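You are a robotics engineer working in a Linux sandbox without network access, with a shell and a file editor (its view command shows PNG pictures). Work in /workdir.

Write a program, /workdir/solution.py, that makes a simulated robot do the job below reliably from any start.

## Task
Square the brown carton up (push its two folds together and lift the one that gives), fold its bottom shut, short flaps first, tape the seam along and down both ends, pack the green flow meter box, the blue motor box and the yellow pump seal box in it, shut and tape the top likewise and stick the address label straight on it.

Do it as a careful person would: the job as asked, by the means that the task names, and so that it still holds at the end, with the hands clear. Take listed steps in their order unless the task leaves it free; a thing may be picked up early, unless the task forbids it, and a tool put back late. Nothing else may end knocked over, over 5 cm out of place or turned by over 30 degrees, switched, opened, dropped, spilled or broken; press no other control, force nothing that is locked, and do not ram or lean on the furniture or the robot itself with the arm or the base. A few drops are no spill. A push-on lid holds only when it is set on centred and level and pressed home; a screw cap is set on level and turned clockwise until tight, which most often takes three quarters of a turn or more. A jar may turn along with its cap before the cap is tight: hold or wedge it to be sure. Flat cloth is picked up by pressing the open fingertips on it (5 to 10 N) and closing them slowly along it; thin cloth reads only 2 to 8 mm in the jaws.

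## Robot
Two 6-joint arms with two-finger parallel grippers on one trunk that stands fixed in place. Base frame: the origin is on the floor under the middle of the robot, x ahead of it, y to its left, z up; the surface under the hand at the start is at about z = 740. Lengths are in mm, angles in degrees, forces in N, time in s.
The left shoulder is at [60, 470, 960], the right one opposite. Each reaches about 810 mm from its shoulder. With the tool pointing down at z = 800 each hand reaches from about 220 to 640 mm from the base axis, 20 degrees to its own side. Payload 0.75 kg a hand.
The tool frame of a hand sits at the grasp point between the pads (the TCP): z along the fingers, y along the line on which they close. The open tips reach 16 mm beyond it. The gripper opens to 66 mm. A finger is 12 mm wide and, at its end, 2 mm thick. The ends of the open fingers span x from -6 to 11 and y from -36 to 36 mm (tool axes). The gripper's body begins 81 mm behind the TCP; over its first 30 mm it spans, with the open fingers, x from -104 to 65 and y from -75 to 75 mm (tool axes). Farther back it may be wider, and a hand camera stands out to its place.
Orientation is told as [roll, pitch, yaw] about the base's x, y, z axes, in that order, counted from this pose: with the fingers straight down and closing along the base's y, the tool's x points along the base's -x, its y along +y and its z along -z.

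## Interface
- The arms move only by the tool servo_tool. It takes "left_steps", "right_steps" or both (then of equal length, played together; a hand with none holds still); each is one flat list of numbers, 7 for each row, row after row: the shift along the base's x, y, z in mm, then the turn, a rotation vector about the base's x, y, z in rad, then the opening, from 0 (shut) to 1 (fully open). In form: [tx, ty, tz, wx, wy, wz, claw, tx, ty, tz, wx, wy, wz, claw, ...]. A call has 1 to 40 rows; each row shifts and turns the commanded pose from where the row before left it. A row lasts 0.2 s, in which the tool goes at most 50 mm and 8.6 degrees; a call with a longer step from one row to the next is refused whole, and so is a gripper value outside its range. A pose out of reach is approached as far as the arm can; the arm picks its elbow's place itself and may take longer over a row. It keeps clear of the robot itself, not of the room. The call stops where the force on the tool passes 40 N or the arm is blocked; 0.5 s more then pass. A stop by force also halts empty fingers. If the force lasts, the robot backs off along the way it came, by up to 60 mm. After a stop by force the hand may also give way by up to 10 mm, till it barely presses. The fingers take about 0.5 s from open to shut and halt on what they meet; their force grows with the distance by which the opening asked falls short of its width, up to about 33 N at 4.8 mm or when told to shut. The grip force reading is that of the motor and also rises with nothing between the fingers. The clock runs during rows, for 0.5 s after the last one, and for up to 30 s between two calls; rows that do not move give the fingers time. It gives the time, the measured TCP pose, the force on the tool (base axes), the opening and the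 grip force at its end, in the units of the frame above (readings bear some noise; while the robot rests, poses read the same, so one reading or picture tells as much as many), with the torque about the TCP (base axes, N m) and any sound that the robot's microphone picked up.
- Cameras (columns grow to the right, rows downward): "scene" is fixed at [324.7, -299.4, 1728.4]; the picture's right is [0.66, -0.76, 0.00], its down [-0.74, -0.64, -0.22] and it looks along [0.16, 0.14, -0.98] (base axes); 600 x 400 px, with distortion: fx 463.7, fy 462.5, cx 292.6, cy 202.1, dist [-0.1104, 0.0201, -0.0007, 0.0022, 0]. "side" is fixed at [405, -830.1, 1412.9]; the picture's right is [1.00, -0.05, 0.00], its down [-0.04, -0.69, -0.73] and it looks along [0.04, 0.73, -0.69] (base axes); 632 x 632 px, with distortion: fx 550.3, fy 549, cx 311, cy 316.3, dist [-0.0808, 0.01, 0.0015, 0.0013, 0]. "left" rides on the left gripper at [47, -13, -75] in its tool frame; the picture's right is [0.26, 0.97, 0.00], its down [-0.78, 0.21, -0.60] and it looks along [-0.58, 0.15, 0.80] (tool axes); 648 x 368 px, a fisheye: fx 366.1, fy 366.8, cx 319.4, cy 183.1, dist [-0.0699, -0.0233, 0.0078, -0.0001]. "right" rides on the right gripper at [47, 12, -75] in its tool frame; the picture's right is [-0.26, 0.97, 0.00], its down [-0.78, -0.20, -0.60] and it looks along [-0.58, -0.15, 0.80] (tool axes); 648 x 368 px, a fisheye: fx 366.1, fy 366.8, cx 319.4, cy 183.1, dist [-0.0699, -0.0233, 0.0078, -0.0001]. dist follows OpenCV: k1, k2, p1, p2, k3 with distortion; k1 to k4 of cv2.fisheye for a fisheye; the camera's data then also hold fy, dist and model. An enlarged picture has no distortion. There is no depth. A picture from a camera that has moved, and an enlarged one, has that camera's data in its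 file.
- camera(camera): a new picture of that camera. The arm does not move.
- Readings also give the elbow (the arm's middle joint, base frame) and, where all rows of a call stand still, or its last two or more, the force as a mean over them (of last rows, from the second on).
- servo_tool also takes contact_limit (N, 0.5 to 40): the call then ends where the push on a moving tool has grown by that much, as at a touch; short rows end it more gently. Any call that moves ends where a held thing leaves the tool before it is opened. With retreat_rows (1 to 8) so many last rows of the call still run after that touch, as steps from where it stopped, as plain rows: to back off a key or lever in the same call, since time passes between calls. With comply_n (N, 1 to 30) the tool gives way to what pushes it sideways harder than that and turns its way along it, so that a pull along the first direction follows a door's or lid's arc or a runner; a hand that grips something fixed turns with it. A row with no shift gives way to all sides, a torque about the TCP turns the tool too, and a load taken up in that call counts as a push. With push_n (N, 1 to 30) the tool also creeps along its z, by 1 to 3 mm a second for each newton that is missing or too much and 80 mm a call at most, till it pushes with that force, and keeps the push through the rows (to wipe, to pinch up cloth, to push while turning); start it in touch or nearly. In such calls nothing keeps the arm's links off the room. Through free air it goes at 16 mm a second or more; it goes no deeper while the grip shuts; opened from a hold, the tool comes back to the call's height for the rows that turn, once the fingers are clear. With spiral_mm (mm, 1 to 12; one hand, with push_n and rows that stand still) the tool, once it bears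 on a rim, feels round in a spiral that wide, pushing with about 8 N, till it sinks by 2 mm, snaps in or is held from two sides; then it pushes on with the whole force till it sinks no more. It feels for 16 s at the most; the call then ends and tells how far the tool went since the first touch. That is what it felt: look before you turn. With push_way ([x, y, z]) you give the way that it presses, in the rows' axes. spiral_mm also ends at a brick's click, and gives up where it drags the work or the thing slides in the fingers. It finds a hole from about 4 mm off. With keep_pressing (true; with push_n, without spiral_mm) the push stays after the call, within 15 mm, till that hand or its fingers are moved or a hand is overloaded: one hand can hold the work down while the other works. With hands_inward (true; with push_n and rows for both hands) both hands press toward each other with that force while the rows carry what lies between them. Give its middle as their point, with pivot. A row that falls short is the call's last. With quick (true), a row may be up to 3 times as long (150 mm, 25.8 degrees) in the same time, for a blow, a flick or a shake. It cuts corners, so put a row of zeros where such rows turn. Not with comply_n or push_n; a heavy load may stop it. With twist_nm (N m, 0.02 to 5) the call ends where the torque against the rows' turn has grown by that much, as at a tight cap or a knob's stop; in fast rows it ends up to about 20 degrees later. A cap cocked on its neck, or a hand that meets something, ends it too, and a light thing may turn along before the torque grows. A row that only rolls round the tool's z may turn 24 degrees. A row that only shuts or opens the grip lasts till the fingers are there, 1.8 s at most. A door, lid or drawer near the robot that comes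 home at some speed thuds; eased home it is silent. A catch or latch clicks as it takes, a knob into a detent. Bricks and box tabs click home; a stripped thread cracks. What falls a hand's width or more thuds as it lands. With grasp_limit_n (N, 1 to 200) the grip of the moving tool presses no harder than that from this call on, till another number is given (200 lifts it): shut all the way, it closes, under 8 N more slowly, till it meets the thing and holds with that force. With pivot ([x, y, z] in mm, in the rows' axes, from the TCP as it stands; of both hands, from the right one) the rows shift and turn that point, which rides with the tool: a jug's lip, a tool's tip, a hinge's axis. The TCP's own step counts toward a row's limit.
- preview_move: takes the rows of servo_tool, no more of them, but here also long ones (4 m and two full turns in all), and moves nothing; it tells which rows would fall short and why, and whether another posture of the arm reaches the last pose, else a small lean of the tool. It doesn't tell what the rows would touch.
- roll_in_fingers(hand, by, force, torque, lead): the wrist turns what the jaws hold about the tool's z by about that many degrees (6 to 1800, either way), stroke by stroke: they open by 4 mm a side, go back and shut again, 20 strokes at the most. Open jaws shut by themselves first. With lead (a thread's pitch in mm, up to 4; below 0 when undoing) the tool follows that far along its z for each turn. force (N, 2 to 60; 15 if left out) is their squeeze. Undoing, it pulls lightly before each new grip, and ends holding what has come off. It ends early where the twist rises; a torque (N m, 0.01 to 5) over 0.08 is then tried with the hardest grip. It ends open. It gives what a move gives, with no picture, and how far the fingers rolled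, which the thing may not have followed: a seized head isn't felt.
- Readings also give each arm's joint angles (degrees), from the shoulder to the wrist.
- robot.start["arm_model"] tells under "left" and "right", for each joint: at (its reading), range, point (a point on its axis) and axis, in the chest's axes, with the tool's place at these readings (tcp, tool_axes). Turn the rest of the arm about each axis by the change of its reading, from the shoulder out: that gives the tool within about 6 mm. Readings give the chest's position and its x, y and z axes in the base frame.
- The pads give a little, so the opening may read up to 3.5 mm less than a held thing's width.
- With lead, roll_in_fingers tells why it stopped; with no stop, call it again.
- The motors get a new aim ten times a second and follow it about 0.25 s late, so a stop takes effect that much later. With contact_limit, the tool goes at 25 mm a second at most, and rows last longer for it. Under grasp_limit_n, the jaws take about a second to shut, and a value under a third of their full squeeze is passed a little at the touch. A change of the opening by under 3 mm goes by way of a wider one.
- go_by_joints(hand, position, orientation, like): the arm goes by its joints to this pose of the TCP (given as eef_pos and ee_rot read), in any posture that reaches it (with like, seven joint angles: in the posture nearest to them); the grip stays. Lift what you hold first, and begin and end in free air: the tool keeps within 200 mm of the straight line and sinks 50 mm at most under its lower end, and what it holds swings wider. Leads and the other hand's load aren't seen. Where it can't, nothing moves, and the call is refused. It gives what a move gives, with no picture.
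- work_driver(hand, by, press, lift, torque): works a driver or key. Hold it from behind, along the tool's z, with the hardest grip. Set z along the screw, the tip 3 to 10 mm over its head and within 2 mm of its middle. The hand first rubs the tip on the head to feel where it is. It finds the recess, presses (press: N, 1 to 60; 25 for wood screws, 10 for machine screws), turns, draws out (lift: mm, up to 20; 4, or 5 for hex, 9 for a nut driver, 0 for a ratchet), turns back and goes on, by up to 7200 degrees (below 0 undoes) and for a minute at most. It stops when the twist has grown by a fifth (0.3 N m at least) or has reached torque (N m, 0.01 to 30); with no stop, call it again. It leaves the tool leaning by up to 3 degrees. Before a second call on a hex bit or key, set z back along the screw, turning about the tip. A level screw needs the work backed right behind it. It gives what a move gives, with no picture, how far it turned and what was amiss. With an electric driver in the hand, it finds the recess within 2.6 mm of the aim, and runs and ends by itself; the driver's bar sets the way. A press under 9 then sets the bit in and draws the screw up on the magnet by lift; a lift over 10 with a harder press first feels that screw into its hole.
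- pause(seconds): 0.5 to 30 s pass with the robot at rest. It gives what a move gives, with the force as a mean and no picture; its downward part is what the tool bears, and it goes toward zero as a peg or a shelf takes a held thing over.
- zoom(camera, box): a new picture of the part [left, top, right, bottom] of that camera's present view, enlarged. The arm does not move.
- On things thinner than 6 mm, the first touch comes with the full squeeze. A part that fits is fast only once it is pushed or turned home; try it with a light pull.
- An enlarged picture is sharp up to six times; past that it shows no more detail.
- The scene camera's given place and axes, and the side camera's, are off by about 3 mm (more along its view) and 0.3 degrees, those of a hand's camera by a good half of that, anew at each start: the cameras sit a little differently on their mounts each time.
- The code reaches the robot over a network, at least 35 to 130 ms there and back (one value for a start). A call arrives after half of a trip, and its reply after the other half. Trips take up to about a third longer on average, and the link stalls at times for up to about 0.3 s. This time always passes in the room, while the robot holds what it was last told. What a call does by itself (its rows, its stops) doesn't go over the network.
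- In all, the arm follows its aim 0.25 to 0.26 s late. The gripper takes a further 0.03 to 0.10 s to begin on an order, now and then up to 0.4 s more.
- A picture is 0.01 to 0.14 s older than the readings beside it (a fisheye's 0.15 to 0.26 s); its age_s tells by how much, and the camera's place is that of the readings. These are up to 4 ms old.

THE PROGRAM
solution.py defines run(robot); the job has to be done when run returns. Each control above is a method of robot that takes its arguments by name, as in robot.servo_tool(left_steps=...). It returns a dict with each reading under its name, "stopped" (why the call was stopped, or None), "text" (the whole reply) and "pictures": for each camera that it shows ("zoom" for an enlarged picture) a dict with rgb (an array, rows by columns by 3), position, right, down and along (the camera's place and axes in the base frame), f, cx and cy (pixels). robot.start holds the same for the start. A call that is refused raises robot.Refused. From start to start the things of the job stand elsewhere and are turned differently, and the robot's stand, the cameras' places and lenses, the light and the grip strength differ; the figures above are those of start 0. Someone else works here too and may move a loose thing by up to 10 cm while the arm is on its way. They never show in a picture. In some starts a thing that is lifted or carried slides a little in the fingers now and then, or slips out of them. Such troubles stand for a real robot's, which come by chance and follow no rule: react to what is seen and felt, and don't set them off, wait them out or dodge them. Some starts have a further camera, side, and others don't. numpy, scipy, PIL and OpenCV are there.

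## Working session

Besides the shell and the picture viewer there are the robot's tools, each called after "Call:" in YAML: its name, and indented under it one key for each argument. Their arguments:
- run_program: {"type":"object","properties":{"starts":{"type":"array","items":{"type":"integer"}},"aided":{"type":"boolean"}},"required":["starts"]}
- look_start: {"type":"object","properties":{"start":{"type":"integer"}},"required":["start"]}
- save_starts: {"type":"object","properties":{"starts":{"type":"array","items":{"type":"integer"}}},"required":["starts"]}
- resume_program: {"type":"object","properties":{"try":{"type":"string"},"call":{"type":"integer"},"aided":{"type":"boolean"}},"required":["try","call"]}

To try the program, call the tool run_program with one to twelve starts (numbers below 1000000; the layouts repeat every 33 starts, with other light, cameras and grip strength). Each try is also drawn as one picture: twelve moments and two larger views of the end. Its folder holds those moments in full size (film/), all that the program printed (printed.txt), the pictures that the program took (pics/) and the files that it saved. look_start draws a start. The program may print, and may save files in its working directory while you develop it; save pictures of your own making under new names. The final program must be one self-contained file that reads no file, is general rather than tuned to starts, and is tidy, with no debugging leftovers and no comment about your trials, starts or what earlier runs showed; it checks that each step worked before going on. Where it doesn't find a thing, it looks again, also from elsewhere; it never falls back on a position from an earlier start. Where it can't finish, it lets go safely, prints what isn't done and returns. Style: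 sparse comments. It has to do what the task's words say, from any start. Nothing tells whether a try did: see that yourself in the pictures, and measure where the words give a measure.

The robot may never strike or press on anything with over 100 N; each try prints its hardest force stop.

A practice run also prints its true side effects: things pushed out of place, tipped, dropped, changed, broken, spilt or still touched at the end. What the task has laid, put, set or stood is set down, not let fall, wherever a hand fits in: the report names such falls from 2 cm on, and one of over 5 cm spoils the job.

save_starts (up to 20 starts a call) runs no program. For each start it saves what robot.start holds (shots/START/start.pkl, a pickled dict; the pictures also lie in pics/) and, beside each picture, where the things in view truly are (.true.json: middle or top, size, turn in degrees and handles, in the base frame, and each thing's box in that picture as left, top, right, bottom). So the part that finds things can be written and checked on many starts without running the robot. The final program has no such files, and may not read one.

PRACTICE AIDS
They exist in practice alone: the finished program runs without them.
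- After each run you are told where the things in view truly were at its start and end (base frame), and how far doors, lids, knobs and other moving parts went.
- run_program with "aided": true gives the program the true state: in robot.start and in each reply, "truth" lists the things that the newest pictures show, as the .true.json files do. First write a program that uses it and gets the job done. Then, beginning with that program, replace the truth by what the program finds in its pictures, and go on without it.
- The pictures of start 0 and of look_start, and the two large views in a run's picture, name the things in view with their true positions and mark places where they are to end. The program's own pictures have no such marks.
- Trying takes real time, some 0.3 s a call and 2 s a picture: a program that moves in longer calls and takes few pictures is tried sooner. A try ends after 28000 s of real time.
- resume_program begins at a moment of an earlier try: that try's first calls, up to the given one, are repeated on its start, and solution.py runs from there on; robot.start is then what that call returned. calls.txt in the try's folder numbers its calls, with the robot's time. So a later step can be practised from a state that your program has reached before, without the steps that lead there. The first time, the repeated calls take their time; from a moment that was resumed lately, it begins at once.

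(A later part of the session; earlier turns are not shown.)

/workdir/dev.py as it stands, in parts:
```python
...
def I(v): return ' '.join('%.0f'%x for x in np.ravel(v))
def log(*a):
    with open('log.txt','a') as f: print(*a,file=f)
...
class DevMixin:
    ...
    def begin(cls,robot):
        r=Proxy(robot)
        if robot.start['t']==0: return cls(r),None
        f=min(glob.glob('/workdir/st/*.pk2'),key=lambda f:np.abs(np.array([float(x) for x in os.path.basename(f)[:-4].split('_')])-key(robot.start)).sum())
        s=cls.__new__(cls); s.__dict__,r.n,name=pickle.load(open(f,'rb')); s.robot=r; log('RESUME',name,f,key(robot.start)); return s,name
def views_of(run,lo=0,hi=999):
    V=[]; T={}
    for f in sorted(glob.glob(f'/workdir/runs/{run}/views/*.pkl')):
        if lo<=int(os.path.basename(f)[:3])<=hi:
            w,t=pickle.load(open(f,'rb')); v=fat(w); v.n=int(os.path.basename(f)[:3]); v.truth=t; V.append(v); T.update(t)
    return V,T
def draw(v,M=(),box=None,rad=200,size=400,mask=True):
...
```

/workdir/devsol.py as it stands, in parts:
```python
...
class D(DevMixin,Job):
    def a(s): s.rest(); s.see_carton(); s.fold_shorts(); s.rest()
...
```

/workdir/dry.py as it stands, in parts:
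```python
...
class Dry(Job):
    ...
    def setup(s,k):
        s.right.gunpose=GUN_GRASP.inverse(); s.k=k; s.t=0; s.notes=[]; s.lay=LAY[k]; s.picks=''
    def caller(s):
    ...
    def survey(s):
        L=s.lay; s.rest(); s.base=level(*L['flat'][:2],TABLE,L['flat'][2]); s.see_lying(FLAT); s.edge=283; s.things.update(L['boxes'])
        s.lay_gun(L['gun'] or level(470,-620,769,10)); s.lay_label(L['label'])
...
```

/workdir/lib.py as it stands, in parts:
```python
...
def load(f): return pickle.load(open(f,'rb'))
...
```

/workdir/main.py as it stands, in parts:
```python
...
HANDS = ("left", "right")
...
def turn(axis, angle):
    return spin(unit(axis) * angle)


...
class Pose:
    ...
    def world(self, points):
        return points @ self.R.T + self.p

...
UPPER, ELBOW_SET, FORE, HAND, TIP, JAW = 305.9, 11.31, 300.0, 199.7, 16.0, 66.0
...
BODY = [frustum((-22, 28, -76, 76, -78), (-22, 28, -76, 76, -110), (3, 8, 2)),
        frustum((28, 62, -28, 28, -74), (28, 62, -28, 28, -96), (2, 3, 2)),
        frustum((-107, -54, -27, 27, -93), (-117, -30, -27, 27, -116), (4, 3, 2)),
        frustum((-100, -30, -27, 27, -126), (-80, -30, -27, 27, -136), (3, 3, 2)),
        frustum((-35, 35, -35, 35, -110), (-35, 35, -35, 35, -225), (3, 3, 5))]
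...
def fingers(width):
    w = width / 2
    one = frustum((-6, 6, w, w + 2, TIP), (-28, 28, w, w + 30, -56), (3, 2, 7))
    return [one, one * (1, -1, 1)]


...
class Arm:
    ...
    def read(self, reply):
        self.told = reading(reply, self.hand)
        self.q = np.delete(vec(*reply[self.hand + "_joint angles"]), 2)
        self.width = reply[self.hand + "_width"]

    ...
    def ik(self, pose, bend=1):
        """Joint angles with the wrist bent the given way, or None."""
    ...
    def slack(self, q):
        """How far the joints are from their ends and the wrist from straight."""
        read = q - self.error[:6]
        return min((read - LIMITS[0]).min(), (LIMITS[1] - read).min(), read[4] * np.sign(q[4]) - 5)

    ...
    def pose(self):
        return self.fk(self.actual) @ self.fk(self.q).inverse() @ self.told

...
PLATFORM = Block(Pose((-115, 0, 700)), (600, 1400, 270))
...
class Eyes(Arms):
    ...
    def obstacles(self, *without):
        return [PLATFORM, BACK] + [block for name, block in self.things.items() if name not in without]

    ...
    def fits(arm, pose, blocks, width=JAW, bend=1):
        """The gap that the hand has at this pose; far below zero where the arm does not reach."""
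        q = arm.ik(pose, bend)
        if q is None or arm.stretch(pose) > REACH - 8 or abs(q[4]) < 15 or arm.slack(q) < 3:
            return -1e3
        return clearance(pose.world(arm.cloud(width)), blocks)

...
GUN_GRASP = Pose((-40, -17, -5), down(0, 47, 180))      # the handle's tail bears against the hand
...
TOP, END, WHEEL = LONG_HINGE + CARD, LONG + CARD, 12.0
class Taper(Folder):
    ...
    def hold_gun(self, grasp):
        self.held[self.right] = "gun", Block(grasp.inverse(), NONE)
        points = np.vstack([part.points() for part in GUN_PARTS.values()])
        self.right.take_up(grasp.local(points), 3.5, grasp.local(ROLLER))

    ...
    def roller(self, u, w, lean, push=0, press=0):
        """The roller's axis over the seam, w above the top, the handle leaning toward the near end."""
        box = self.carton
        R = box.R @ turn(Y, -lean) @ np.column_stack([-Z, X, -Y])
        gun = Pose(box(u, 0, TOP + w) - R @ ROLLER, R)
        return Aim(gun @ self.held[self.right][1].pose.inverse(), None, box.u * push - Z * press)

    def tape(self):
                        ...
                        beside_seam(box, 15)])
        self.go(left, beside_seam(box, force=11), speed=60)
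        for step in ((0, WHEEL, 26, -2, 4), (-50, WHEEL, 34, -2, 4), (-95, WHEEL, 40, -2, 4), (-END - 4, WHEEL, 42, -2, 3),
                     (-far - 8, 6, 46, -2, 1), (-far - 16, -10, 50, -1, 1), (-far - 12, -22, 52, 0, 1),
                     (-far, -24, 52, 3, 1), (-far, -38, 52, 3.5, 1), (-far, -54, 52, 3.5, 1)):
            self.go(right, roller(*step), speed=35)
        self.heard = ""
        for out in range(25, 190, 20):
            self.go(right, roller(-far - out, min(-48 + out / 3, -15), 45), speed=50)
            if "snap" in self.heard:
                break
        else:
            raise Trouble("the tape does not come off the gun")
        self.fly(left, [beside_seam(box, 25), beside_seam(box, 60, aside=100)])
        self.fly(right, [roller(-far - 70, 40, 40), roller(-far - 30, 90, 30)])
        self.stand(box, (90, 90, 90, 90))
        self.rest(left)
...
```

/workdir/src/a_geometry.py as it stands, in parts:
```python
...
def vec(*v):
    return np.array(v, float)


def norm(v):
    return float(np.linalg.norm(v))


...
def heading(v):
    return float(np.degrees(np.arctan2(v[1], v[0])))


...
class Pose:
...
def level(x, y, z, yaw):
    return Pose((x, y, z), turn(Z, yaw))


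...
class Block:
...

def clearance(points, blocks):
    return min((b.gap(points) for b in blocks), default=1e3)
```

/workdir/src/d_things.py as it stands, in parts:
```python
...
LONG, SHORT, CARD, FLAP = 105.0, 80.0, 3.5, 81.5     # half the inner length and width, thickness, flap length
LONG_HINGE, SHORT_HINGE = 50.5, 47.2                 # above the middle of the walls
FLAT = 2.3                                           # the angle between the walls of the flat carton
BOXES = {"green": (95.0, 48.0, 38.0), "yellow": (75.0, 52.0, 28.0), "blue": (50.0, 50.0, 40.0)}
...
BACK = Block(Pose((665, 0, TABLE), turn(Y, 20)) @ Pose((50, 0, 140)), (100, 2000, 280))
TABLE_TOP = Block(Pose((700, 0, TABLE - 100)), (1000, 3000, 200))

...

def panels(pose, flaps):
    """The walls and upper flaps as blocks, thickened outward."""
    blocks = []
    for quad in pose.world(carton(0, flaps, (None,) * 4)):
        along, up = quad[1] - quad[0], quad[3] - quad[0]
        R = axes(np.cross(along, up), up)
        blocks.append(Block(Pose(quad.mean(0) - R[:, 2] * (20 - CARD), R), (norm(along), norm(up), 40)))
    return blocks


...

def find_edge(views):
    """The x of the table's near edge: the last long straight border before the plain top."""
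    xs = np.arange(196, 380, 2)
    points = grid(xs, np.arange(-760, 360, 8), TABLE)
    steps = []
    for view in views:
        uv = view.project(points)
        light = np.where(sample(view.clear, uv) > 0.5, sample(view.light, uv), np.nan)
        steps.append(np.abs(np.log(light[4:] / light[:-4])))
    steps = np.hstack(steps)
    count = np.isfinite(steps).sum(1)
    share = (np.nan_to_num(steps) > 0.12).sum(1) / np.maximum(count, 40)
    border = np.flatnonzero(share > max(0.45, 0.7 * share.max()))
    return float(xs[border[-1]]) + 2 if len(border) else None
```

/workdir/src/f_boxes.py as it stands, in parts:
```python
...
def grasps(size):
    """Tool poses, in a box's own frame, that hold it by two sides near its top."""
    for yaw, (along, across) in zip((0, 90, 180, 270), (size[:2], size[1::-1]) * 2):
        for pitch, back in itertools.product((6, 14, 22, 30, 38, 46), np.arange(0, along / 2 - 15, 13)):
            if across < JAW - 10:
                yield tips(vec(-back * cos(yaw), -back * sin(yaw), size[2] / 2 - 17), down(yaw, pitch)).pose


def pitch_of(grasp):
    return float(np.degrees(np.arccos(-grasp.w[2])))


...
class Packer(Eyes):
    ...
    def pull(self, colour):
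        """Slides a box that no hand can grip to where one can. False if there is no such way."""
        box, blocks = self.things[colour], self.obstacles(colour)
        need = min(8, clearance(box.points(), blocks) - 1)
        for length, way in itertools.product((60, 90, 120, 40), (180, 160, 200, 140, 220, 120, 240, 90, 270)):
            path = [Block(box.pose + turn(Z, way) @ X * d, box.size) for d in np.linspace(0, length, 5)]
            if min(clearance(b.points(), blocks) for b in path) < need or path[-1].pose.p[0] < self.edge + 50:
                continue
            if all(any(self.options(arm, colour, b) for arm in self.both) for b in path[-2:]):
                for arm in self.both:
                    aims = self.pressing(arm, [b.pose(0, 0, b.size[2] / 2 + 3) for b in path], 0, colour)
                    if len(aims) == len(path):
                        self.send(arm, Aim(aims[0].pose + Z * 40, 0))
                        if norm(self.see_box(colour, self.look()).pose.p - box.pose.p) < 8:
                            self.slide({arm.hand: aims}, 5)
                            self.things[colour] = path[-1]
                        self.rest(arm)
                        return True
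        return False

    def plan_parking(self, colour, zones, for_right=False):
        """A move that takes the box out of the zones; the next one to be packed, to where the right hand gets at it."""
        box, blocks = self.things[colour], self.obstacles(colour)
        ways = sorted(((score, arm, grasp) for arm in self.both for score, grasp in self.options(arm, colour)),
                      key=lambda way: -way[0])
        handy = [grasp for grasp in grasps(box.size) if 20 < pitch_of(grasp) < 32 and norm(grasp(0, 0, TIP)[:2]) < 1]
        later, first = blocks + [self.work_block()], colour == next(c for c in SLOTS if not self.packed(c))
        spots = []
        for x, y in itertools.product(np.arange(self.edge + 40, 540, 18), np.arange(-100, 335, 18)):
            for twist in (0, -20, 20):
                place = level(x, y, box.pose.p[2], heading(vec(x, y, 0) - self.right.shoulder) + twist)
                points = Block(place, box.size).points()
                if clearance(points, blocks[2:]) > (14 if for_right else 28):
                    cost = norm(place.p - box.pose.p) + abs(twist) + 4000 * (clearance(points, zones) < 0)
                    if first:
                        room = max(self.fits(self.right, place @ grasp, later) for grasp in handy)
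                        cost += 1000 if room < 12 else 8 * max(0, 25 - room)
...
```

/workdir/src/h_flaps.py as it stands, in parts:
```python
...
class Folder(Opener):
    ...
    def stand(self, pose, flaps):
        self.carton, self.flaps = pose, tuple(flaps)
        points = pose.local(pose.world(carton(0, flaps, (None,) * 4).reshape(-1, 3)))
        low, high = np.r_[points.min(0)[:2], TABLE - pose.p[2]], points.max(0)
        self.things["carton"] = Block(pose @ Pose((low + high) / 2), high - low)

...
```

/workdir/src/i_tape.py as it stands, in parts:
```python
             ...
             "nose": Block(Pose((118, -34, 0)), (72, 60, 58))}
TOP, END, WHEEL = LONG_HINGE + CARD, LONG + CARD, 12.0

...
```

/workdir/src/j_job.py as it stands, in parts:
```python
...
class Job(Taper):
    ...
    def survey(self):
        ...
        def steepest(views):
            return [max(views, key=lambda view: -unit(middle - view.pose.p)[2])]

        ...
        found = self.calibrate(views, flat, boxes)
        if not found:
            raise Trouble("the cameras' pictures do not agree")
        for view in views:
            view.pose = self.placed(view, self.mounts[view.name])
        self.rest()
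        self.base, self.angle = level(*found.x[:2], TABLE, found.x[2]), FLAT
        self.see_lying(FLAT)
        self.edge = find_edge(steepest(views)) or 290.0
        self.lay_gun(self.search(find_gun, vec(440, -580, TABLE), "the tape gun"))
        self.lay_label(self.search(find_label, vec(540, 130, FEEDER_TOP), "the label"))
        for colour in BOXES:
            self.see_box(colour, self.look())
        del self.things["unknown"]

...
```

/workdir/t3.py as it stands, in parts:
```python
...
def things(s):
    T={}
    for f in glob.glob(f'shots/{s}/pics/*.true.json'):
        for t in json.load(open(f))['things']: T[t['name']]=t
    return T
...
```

```bash
cd /workdir; python3 - <<'E'
import re
def sub(p,a,b,n=1):
    s=open(p).read(); assert a in s,(p,a); open(p,'w').write(s.replace(a,b) if n==0 else s.replace(a,b,n))
sub('src/a_geometry.py','''def clearance(points, blocks):''','''class Cluster(Block):
    """Blocks that lie within a bounding one."""

    def __init__(self, pose, size, parts):
        super().__init__(pose, size)
        self.parts = parts

    def gap(self, points):
        gap = super().gap(points)
        return gap if gap > 25 else clearance(points, self.parts)


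def clearance(points, blocks):''')
sub('src/d_things.py','''def panels(pose, flaps):
    """The walls and upper flaps as blocks, thickened outward."""''','''def panels(pose, flaps, inward=False):
    """The walls and upper flaps as blocks, thickened away from the side on which the hand is."""''')
sub('src/d_things.py','''R[:, 2] * (20 - CARD), R)''','''R[:, 2] * (-20 if inward else 20 - CARD), R)''')
s=open('src/d_things.py').read(); open('src/d_things.py','w').write(s[:s.index('\n\ndef find_edge')])
sub('src/d_things.py','''TABLE_TOP = Block''','''EDGE = 285.0                                         # the table begins no farther away than this
TABLE_TOP = Block''')
sub('src/j_job.py','''        self.edge = find_edge(steepest(views)) or 290.0
''','')
sub('src/f_boxes.py','self.edge + 50','EDGE + 50')
sub('src/f_boxes.py','np.arange(self.edge + 40, 540, 18)','np.arange(EDGE + 30, 540, 18)')
sub('src/h_flaps.py','''        self.things["carton"] = Block(pose @ Pose((low + high) / 2), high - low)''','''        body = Block(pose @ Pose(Z * (low[2] + LONG_HINGE) / 2), (2 * END, 2 * (SHORT + CARD), LONG_HINGE - low[2]))
        self.things["carton"] = Cluster(pose @ Pose((low + high) / 2), high - low, panels(pose, flaps, True)[1::2] + [body])''')
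sub('src/i_tape.py','TOP, END, WHEEL = LONG_HINGE + CARD, LONG + CARD, 12.0','WHEEL = 12.0')
sub('src/d_things.py','FLAT = 2.3 ','TOP, END = LONG_HINGE + CARD, LONG + CARD            # the outer faces\nFLAT = 2.3 ')
E
cat > sub.py <<'E'
def sub(p,a,b,n=1):
    p='/workdir/src/'+[f for f in __import__('os').listdir('/workdir/src') if f[0]==p][0]
    s=open(p).read(); assert a in s,(p,a); open(p,'w').write(s.replace(a,b) if n==0 else s.replace(a,b,n))
def between(p,a,b,new):
    p='/workdir/src/'+[f for f in __import__('os').listdir('/workdir/src') if f[0]==p][0]
    s=open(p).read(); i=s.index(a); j=s.index(b,i) if b else len(s); open(p,'w').write(s[:i]+new+s[j:])
E
./mk; cat > t17.py <<'E'
from dev import *
f=glob.glob('st/467*.pk2')[0]
s=Job.__new__(Job); s.__dict__,n,name=pickle.load(open(f,'rb')); s.stand(s.carton,s.flaps)
box=s.things['green']; blocks=s.obstacles('green','blue','yellow')
for lo,hi in ((20,32),(12,20)):
  handy = [grasp for grasp in grasps(box.size) if lo < pitch_of(grasp) < hi and norm(grasp(0, 0, TIP)[:2]) < 1]
  for y in range(60,200,18):
    print(y,[round(max(-9,max(min(s.fits(s.right,level(x,y,759,heading(vec(x,y,0)-s.right.shoulder)+tw)@g+Z*up,blocks) for up in (0,35,80)) for g in handy for tw in(0,-20,20)))) for x in range(315,440,18)])
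E
./py t17.py
```

```text
60 [-6, -9, -9, -9, -9, -9, -9]
78 [7, -5, -9, -9, -9, -9, -9]
96 [17, 4, -4, -9, -9, -9, -9]
114 [27, 17, 4, 4, -6, -7, -9]
132 [32, 26, 16, 9, 2, -9, -9]
150 [27, 33, 20, -9, -9, -9, -9]
168 [31, -9, -9, -9, -9, -9, -9]
186 [-9, -9, -9, -9, -9, -9, -9]
60 [-6, -9, -9, -9, -9, -9, -9]
78 [3, -6, -9, -9, -9, -9, -9]
96 [16, 6, -9, -9, -9, -9, -9]
114 [-9, -9, -9, -9, -9, -9, -9]
132 [-9, -9, -9, -9, -9, -9, -9]
150 [-9, -9, -9, -9, -9, -9, -9]
168 [-9, -9, -9, -9, -9, -9, -9]
186 [-9, -9, -9, -9, -9, -9, -9]
```

```bash
cd /workdir; sed -i 's/s.edge=283; //' dry.py; python3 - <<'E'
s=open('/workdir/dev.py').read()
s=s.replace("s.robot=r; log('RESUME'","s.robot=r; s.carton and s.stand(s.carton,s.flaps); log('RESUME'")
open('/workdir/dev.py','w').write(s)
s=open('/workdir/chk.py').read()
s=s.replace("s.t=0; s.notes","s.carton and s.stand(s.carton,s.flaps); s.t=0; s.notes")
open('/workdir/chk.py','w').write(s)
E
H=1 ./py chk.py 467 2>&1 | tail -20
```

```text
FLAPS 52 86 52 86 true []
t
376.39999999999986
crease_longs:1493 {'l-hand:fin4-/fin-6': -5}
crease_longs:1494 {'r-hand:fin-4/fin4-': -3}
take_gun:1618 {'r-table': -7}
tape:1680 {'r-plat': -3}
stick_label:1703 {'l-label': -2}
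```

```bash
cd /workdir; cat > t18.py <<'E'
from dev import *
f=glob.glob('st/467*.pk2')[0]
s=Job.__new__(Job); s.__dict__,n,name=pickle.load(open(f,'rb')); s.stand(s.carton,(90,)*4)
s.hold_gun(Pose(GUN_GRASP.p, turn(Y, -4) @ GUN_GRASP.R)); a=s.right; far=END+WHEEL
body=Block(s.carton,(2*END,167,2*TOP))
for dx in (0,-15):
 s.carton=s.carton+X*dx; body=Block(s.carton,(2*END,167,2*TOP))
 for lean in (35,40,45,50,55):
  o=[]
  for u,w in ((-far,-20),(-far,-54),(-far-50,-35),(-far-100,-15),(-far-140,-15)):
    P=s.roller(u,w,lean).pose; q=a.ik(P)
    hand=np.vstack(BODY+fingers(22))
    o.append('%4.0f %4.0f q%s'%(PLATFORM.gap(P.world(hand)),PLATFORM.gap(P.world(a.carried)),'None' if q is None else '%.0f'%a.slack(q)))
  print(dx,lean,' | '.join(o))
print(I(s.roller(-far,-54,50).pose.p),s.roller(-far,-54,50).pose.R.T)
E
./py t18.py; cat exp_gun.py | head -5
```

```text
0 35  148   67 q50 |  115   58 q47 |  125   25 q51 |  145   -0 q47 |  145  -20 q42
0 40  138   63 q53 |  104   55 q50 |  118   20 q47 |  138   -2 q43 |  138  -20 q37
0 45  122   58 q49 |   88   52 q46 |  107   15 q43 |  127   -3 q39 |  127  -20 q33
0 50  105   54 q46 |   71   46 q42 |   90   10 q39 |  110   -3 q34 |  110  -20 q28
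0 55   87   51 q41 |   53   37 q38 |   72    6 q35 |   92   -3 q30 |   92  -20 q23
-15 35  145   55 q52 |  112   43 q49 |  125   12 q51 |  145   -7 q46 |  145  -20 q41
-15 40  135   50 q53 |  102   40 q50 |  118   11 q47 |  138   -5 q42 |  138  -20 q37
-15 45  122   45 q49 |   88   37 q46 |  107    9 q43 |  127   -4 q38 |  127  -20 q32
-15 50  105   41 q45 |   71   34 q42 |   90    6 q39 |  110   -5 q34 |  110  -20 q27
-15 55   87   37 q41 |   53   27 q38 |   72    1 q34 |   92   -6 q29 |   92  -20 q22
185 4 936 [[-0.01 -0.91 -0.4 ]
 [-0.54  0.34 -0.77]
 [ 0.84  0.21 -0.5 ]]
import sys; sys.path.insert(0,'/workdir')
from ex import *
def run(robot):
    b=Bot(robot); b.cam('scene'); b.last=b.r.pause(seconds=.5); h='right'
    def pic(n): b.zoom_at('scene',[420,-140,930],200,n)
```

```bash
cd /workdir; python3 - <<'E'
from sub import *
sub('i',"min(-48 + out / 3, -15), 45)","min(-48 + out * 0.6, 20), 45)")
E
./mk; H=1 ./py chk.py 467 2>&1 | tail -20
```

```text
FLAPS 52 86 52 86 true []
t
376.39999999999986
crease_longs:1493 {'l-hand:fin4-/fin-6': -5}
crease_longs:1494 {'r-hand:fin-4/fin4-': -3}
take_gun:1618 {'r-table': -7}
stick_label:1703 {'l-label': -2}
```

Call:
resume_program:
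  try: "074_start3"
  call: 303
  aided: true

```text
start 3: the program ran to its end; ended at 581 s after 66 calls; force stops 0; side effects: none; picture: runs/075_start3/film.png
truly, at the start (base frame, mm): brown carton middle [455.0, -151.0, 742.0], turned -90.0 degrees; green flow meter box middle [321.0, 191.0, 759.0], turned 165.0 degrees; brown carton inside top [410.0, -151.0, 823.0], turned -90.0 degrees; blue motor box middle [414.0, 177.0, 760.0], turned 81.0 degrees; yellow pump seal box middle [555.0, 5.0, 754.0], turned -178.0 degrees; address label middle [518.0, 160.0, 815.0], turned -90.0 degrees; brown carton back wall middle [455.0, -311.0, 751.0], turned to 178.0 degrees (shut 90.0, open 0.0); brown carton back top flap middle [546.0, -311.0, 751.0], turned to 0.0 degrees (shut 90.0, open 0.0); brown carton back bottom flap middle [363.0, -311.0, 751.0], turned to 0.0 degrees (shut 90.0, open 0.0); brown carton right bottom flap middle [367.0, -336.0, 745.0], turned to -0.0 degrees (shut 90.0, open 0.0); brown carton left wall middle [455.0, -126.0, 748.0], turned to 2.0 degrees (shut 90.0, open 0.0); brown carton front top flap middle [546.0, -151.0, 742.0], turned to 0.0 degrees (shut 90.0, open 0.0); brown carton front bottom flap middle [363.0, -151.0, 742.0], turned to 0.0 degrees (shut 90.0, open 0.0); brown carton left top flap middle [542.0, -126.0, 748.0], turned to 0.0 degrees (shut 90.0, open 0.0); brown carton left bottom flap middle [367.0, -126.0, 748.0], turned to 0.0 degrees (shut 90.0, open 0.0); label feeder middle [551.0, 160.0, 777.0], turned -90.0 degrees
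truly, at the end (base frame, mm): brown carton middle [446.0, -55.0, 792.0], turned -32.0 degrees; green flow meter box middle [473.0, -118.0, 766.0], turned -32.0 degrees; brown carton inside top [403.0, -124.0, 748.0], turned -32.0 degrees; blue motor box middle [411.0, 174.0, 760.0], turned 79.0 degrees; yellow pump seal box middle [450.0, 281.0, 754.0], turned -116.0 degrees; address label middle [518.0, 160.0, 815.0], turned -90.0 degrees; label feeder middle [551.0, 160.0, 777.0], turned -90.0 degrees; brown carton front top flap middle [457.0, -39.0, 879.0], turned to -28.0 degrees (shut 90.0, open 0.0); brown carton left wall middle [312.0, -67.0, 792.0], turned to 90.1 degrees (shut 90.0, open 0.0); brown carton left top flap middle [312.0, -67.0, 880.0], turned to 0.0 degrees (shut 90.0, open 0.0); brown carton front bottom flap middle [425.0, -90.0, 742.0], turned to 90.2 degrees (shut 90.0, open 0.0); brown carton left bottom flap middle [346.0, -89.0, 746.0], turned to 89.9 degrees (shut 90.0, open 0.0); red tape gun middle [447.0, -573.0, 769.0], turned 11.0 degrees; brown carton back bottom flap middle [380.0, -159.0, 742.0], turned to 90.0 degrees (shut 90.0, open 0.0); brown carton right bottom flap middle [458.0, -160.0, 746.0], turned to 89.9 degrees (shut 90.0, open 0.0); brown carton right wall middle [492.0, -182.0, 792.0], turned to 90.1 degrees (shut 90.0, open 0.0)
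truly, parts that move: brown carton back wall turns from 90 (shut) to 0 (open) degrees: 178 at the start, 89.9 to 178 on the way, 89.9 at the end; brown carton back top flap turns from 90 (shut) to 0 (open) degrees: 0 at the start, -56.7 to 1.2 on the way, -26.1 at the end; brown carton back bottom flap turns from 90 (shut) to 0 (open) degrees: 0 at the start, 0 to 90.2 on the way, 90 at the end; brown carton right bottom flap turns from 90 (shut) to 0 (open) degrees: -0 at the start, -0 to 90 on the way, 89.9 at the end; brown carton left wall turns from 90 (shut) to 0 (open) degrees: 2 at the start, 2 to 90.1 on the way, 90.1 at the end; brown carton front top flap turns from 90 (shut) to 0 (open) degrees: 0 at the start, -60.2 to 0.8 on the way, -28 at the end; brown carton front bottom flap turns from 90 (shut) to 0 (open) degrees: 0 at the start, 0 to 90.3 on the way, 90.2 at the end; brown carton left top flap turns from 90 (shut) to 0 (open) degrees: 0 at the start, 0 to 0 on the way, 0 at the end
blue Slipped('a thing slipped out of the fingers') [16, 1123, 1069]
```

```bash
cd /workdir; W=250 ./rl 075 3 | grep -v '^ \|^Trace' | sed 's/| [cC] .*lw=90 *//; s/| C 446.*//' | head -70
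```

```text
== 075_start3
RESUME splay /workdir/st/467.0_315.6_588.8_1046.0_318.9_-590.4_1047.4.pk2 [ 467.   315.4  588.9 1046.   318.9 -590.1 1047.3]
#306 475s pick:1034 L 395 167 841 e 0 -3 2 r0 w66 f10 rb=90 
#310 477s pick:1041 L 314 190 806 e -2 2 -1 r0 w66 f3 rb=90 
#311 478s pick:1041 L 314 190 806 e 1 -1 0 r0 w66 f11 rb=90 
#312 479s pick:1042 L 314 190 776 e -1 1 -0 r0 w66 f4 rb=90 
#313 481s pick:1043 L 314 190 776 e -1 1 -1 r0 w47 f7 rb=90 
#314 482s pick:1050 L 314 190 811 e 1 1 -3 r0 w47 f6 rb=90 
#315 491s put:1056 L 311 148 811 e -1 2 0 r1 w47 f4 rb=90 
#316 492s put:1057 L 311 148 811 e -0 -0 -1 r0 w47 f4 rb=90 
#317 493s put:1058 L 311 148 776 e -0 3 2 r0 w47 f7 F 0 0 -2 rb=90 
#318 495s release:1064 L 311 148 776 e -0 3 2 r1 w66 f2 F 0 0 -2 rb=90 
#319 496s put:1061 L 311 148 836 e -0 0 2 r0 w66 f7 rb=90 
#320 500s pack:1124 L 318 590 1044 e 0 -1 0 r0 w66 f7 
#323 508s pick:1034 R 269 103 841 e -4 1 -1 r1 w66 f4 rb=90 
#327 509s pick:1041 R 288 117 806 e 7 -4 2 r1 w66 f3 rb=90 
#328 510s pick:1041 R 288 117 806 e -3 1 1 r0 w66 f17 rb=90 
#329 511s pick:1041 R 288 117 806 e 1 -1 -2 r0 w66 f15 rb=90 
#330 512s pick:1042 R 288 117 776 e -2 -3 -3 r1 w66 f15 rb=90 
#331 513s pick:1043 R 288 117 776 e -2 -2 -3 r1 w47 f13 rb=90 
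#332 515s pick:1050 R 288 117 811 e -2 2 -3 r1 w47 f16 rb=90 
#333 519s put:1056 R 434 -114 983 e -1 -1 -1 r1 w47 f14 rb=90 
#334 521s put:1057 R 434 -114 863 e -1 -2 2 r0 w47 f4 rb=90 
#335 522s put:1057 R 434 -114 863 e 0 0 0 r0 w47 f11 rb=90 
#336 523s put:1058 R 434 -114 793 e -1 -1 1 r0 w47 f7 F 0 0 -2 rb=90 
#337 525s release:1064 R 434 -114 793 e -0 -1 1 r0 w57 f1 F 0 0 -2 rb=90 
#338 528s put:1061 R 434 -114 963 e 2 -0 1 r0 w57 f6 rb=90 
#339 532s pack:1124 R 318 -590 1044 e -2 4 2 r0 w57 f7 
#344 537s search:845 R 358 -252 1084 e -0 -3 -1 r0 w57 f8 rb=90 
#346 540s search:845 R 512 -250 1082 e -1 -1 1 r0 w57 f17 rb=90 
#349 551s search:845 R 279 -159 1086 e 0 -1 -1 r0 w57 f9 
#351 559s search:849 R 318 -590 1044 e -1 2 0 r0 w57 f5 
#354 564s search:845 L 432 -5 1077 e -3 -2 -1 r0 w66 f19 
#356 568s search:849 L 318 590 1044 e -0 1 1 r0 w66 f8 
MARK green 357 t 569
#360 574s pick:1034 L 334 187 843 e -0 2 -2 r1 w66 f5 rb=90 
#364 576s pick:1041 L 406 174 808 e -1 1 1 r0 w66 f5 rb=90 
#365 577s pick:1042 L 406 174 778 e -1 1 -1 r0 w66 f9 rb=90 
#366 579s pick:1043 L 406 174 778 e -0 0 -1 r0 w48 f7 rb=90 
#367 581s pick:1050 L 406 174 813 e 2 -2 1 r0 w0 f5 rb=90 STOP stopped in row 3 (left hand): the held thing left the tool; the commanded pose is now the measured one
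main.Slipped: a thing slipped out of the fingers
```

View /workdir/runs/075_start3/film.png

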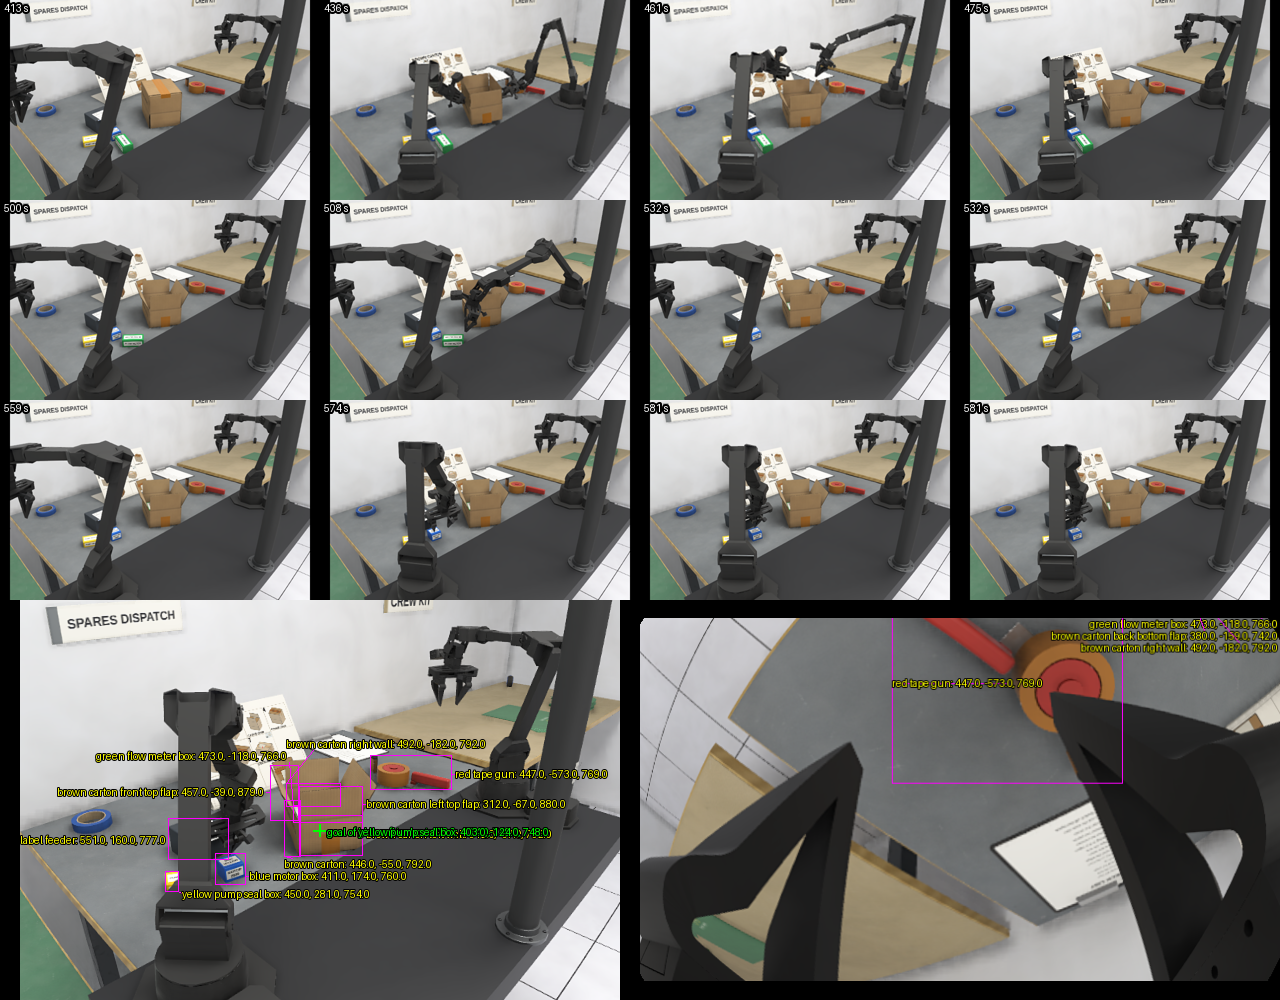

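```bash
cd /workdir; cat src/c_sight.py; cat > t19.py <<'E'
from dev import *
V,T=views_of('075_start3',340,341); V2,_=views_of('073_start5',275,276); V3,_=views_of('073_start3',271,272)
ims=[draw(v,(),(400,-120,820),170,320,mask=False) for v in V+V2+V3]
cv2.imwrite('v/s.png',np.vstack([np.hstack(ims[0::2]),np.hstack(ims[1::2])]))
E
./py t19.py
```

```text
# ---------------------------------------------------------------- pictures

# hue, its tolerance, and the strengths of colour between which a pixel begins to count and counts fully
COLOURS = {"brown": (-58, 15, 0, 0.37), "tape": (-59, 12, 0.44, 0.68), "yellow": (-82, 13, 0, 0.8),
           "green": (-147, 28, 0, 0.7), "blue": (133, 25, 0, 0.55), "red": (-6, 22, 0, 0.75)}
RIM = np.linspace(0, 1, 11)[:, None]
Fit = namedtuple("Fit", "x share length")


def camera_pose(picture):
    return Pose(picture["position"], axes(vec(*picture["along"]), vec(*picture["down"])))


def ramp(value, low, high):
    return np.clip((value - low) / (high - low), 0, 1)


def sample(image, uv):
    uv = uv.astype(np.float32)
    return cv2.remap(image, uv[..., 0], uv[..., 1], cv2.INTER_LINEAR, borderValue=np.nan)


def grey_of(rgb):
    """The colour cast and the brightness of the grey that fills most of a picture."""
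    p = rgb.reshape(-1, 3)[::7] + 8.0
    tint, cast = np.log(p[:, ::2] / p[:, 1:2]), np.zeros(2)
    for radius in (0.2, 0.12, 0.08, 0.05):
        grey = (p[:, 1] > 50) & (p.max(1) < 250) & (np.linalg.norm(tint - cast, axis=1) < radius)
        if grey.sum() < 50:
            return cast, np.median(p[:, 1])
        cast = np.median(tint[grey], 0)
    return cast, np.percentile(p[grey, 1], 60)


class View:
    def __init__(self, name, picture, grey=None):
        self.name, self.data, self.told = name, picture, camera_pose(picture)
        self.pose, self.grey, self.maps = self.told, grey or grey_of(picture["rgb"]), {}
        p = cv2.GaussianBlur(picture["rgb"].astype(np.float32), (0, 0), 0.7) + 8
        tint = np.log(p[..., ::2] / p[..., 1:2]) - self.grey[0]
        self.hue, self.strength = np.degrees(np.arctan2(tint[..., 1], tint[..., 0])), np.linalg.norm(tint, axis=-1)
        self.light = (p[..., 1] / self.grey[1]).astype(np.float32)
        self.clear = np.ones_like(self.light)

    def map(self, colour):
        if colour not in self.maps:
            if colour == "white":
                m = ramp(self.light, 1.1, 1.7) * ramp(self.strength, 0.3, 0.15)
            else:
                hue, tolerance, low, high = COLOURS[colour]
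                m = ramp(self.strength, low, high) * ramp(np.abs(wrap(self.hue - hue)), tolerance + 4, tolerance - 4)
            if colour in BOXES:
                printed = np.maximum(m, self.map("white") * cv2.dilate(m, np.ones((25, 25))))
                m = cv2.morphologyEx(printed, cv2.MORPH_CLOSE, np.ones((5, 5)))
            self.maps[colour] = m.astype(np.float32)
        return self.maps[colour]

    def project(self, points, pose=None):
        q, d = (pose or self.pose).local(points), self.data
        r = np.hypot(q[..., 0], q[..., 1]) + 1e-9
        angle = np.arctan2(r, q[..., 2])
        if d.get("model") == "fisheye":
            t = np.minimum(angle, 1.25)
            out = t * np.polyval([*d["dist"][::-1], 1], t * t) + angle - t
        else:
            out = np.tan(np.minimum(angle, 1.0))
        x, y = q[..., 0] / r * out, q[..., 1] / r * out
        if d.get("model") == "radial":
            k1, k2, p1, p2, k3 = d["dist"]
            s = np.polyval([k3, k2, k1, 1], out ** 2)
            x, y = (x * s + 2 * p1 * x * y + p2 * (out ** 2 + 2 * x * x),
                    y * s + 2 * p2 * x * y + p1 * (out ** 2 + 2 * y * y))
        return np.stack([d["cx"] + d["f"] * x, d["cy"] + d.get("fy", d["f"]) * y], -1)

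    def hide(self, points):
        points = points[self.pose.local(points)[:, 2] > 15]
        if len(points) > 2:
            hull = cv2.convexHull(self.project(points).astype(np.int32))
            cv2.fillConvexPoly(self.clear, hull, 0)
            cv2.polylines(self.clear, [hull], True, 0, 5)

    def at(self, colour, points):
        """How much of the colour shows at these points; nan where they are not in sight."""
        uv = self.project(points)
        return np.where(sample(self.clear, uv) > 0.5, sample(self.map(colour), uv), np.nan)


def seen(views, colour, points):
    values = np.array([view.at(colour, points) for view in views])
    count = np.isfinite(values).sum(0)
    return np.where(count > 0, np.nansum(values, 0) / np.maximum(count, 1), np.nan)


def grid(xs, ys, z):
    return np.stack(np.meshgrid(xs, ys, [z], indexing="ij"), -1)[:, :, 0].astype(float)


def blobs(views, colour, z, close):
    """Patches of a colour in the plane at height z, the largest first, as (area, middle, sides, yaw)."""
    points = grid(np.arange(190, 730, 3), np.arange(-850, 520, 3), z)
    mask = (np.nan_to_num(seen(views, colour, points)) > 0.55).astype(np.uint8)
    mask = cv2.morphologyEx(mask, cv2.MORPH_CLOSE, np.ones((close, close), np.uint8))
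    mask = cv2.morphologyEx(mask, cv2.MORPH_OPEN, np.ones((3, 3), np.uint8))
    found = []
    for contour in cv2.findContours(mask, cv2.RETR_EXTERNAL, cv2.CHAIN_APPROX_NONE)[0]:
        middle, sides, yaw = cv2.minAreaRect(points[contour[:, 0, 1], contour[:, 0, 0], :2].astype(np.float32))
        found.append((cv2.contourArea(contour) * 9, middle, sorted(sides)[::-1], yaw + 90 * (sides[1] > sides[0])))
    return sorted(found, reverse=True)


def rims(quads):
    return quads[:, :, None] * (1 - RIM) + np.roll(quads, -1, 1)[:, :, None] * RIM


def outline(view, pose, quads, colour, span):
    """Matches a model's outline with the nearest border of its colour, within span millimetres."""
    points = rims(quads)
    uv = view.project(points, pose)
    mask = np.zeros_like(view.light)
    for polygon in uv.reshape(len(quads), -1, 2):
        cv2.fillPoly(mask, [(polygon * 8).astype(np.int32)], 1, shift=3)
    along = np.gradient(uv, axis=2)
    length = np.linalg.norm(along, axis=-1) + 1e-9
    normal = along[..., ::-1] * (1, -1) / length[..., None]
    normal *= np.sign(((uv - uv.mean((1, 2), keepdims=True)) * normal).sum(-1))[..., None]
    scale = np.linalg.norm(points - pose.p, axis=-1).ravel() / view.data["f"]
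    uv, normal = uv.reshape(-1, 2), normal.reshape(-1, 2)
    across = uv[:, None] + normal[:, None] * vec(-2.5, 2.2)[:, None]
    inside, outside = sample(mask, across).T
    usable = (inside > 0.5) & (outside < 0.3) & (sample(view.clear, across).min(1) > 0.5)
    i = np.flatnonzero(usable & np.tile((RIM[:, 0] > 0) & (RIM[:, 0] < 1), len(quads) * 4))
    if not len(i):
        return None
    step, k = np.maximum(0.5, span / scale[i] / 12), np.arange(-12, 13)
    line = uv[i, None] + normal[i, None] * (np.arange(-16, 17) * step[:, None])[..., None]
    shade = sample(view.map(colour), line)
    drop = np.nan_to_num(sum(shade[:, 4 - j:29 - j] - shade[:, 4 + j:29 + j] for j in range(1, 5)) / 4)
    drop = np.maximum(drop, 0) * (sample(view.clear, line)[:, 6:31] > 0.5)
    best = np.argmax(drop * (1 - (k / 17) ** 2), 1)
    top = drop[np.arange(len(i)), best]
    peak = np.maximum(drop - 0.6 * top[:, None], 0) * (np.abs(np.arange(25) - best[:, None]) < 4) + 1e-9 * (k == 0)
    border = uv[i] + normal[i] * (peak @ k / peak.sum(1) * step)[:, None]
    return i, normal[i] * scale[i, None], border, ramp(top, 0.2, 0.45), length.ravel()[i] * scale[i]


def fit(views, model, guess, spread, spans=(24, 16, 10, 6, 4, 4), placed=lambda x, view: view.pose):
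    """Adjusts x until the outlines of model(x), a list of (quads, colour), lie on those in the pictures."""
    guess, spread = np.array(guess, float), np.array(spread, float)
    x = guess.copy()
    for span in spans:
        trials = [x] + [x + d for d in np.diag(spread * 0.02)]
        models = [[(rims(quads).reshape(-1, 3), quads, colour) for quads, colour in model(t)] for t in trials]
        errors, weights, lengths = [], [], []
        for view in views:
            poses = [placed(t, view) for t in trials]
            for part, (_, quads, colour) in enumerate(models[0]):
                match = outline(view, poses[0], quads, colour, span)
                if match:
                    i, normal, border, weight, length = match
                    local = np.array([pose.local(m[part][0][i]) for pose, m in zip(poses, models)])
                    errors.append(((view.project(local, Pose(NONE)) - border) * normal).sum(-1))
                    weights.append(weight)
                    lengths.append(length)
        if not errors:
            return Fit(x, 0.0, 0.0)
        errors, weight, length = np.hstack(errors), np.hstack(weights), np.hstack(lengths)
        slope, step, soft = (errors[1:] - errors[0]) / 0.02, np.zeros(len(x)), span / 3.5
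        for _ in range(5):
            error = errors[0] + step @ slope
            weighted = slope * weight * length / 8 / (1 + (error / soft) ** 2) ** 2 / max(soft, 1.5) ** 2
            step = np.linalg.solve(weighted @ slope.T + np.eye(len(x)), -weighted @ errors[0] - (x - guess) / spread)
        x = x + step * spread
    good = length @ ((weight > 0.3) & (np.abs(error) < 3))
    return Fit(x, good / length.sum(), good)
```

View /workdir/v/s.png

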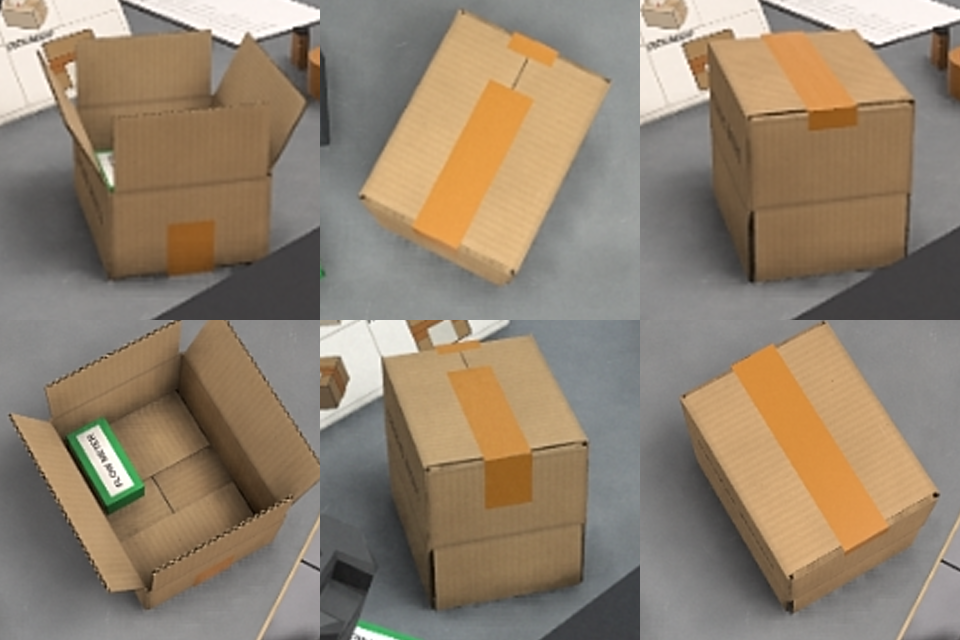

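```bash
cd /workdir
cat > t19.py <<'E'
from dev import *
rows=[]
for run,a,b in (('073_start3',221,224),('073_start5',226,229)):
    V,T=views_of(run,a,b); ims=[]
    for v in V:
        E=v.est['right']@v.est['held']['right'][1].pose
        im=draw(v,(),E(40,-20,0),190,320,mask=False) if v.name not in HANDS else cv2.resize(draw(v,(),mask=False),(564,320))
        ims.append(im)
    rows+=[np.hstack([ims[0],ims[2]]),np.hstack([ims[1],ims[3]])]
cv2.imwrite('v/s.png',np.vstack(rows))
E
./py t19.py
```

```text
(no output)
```

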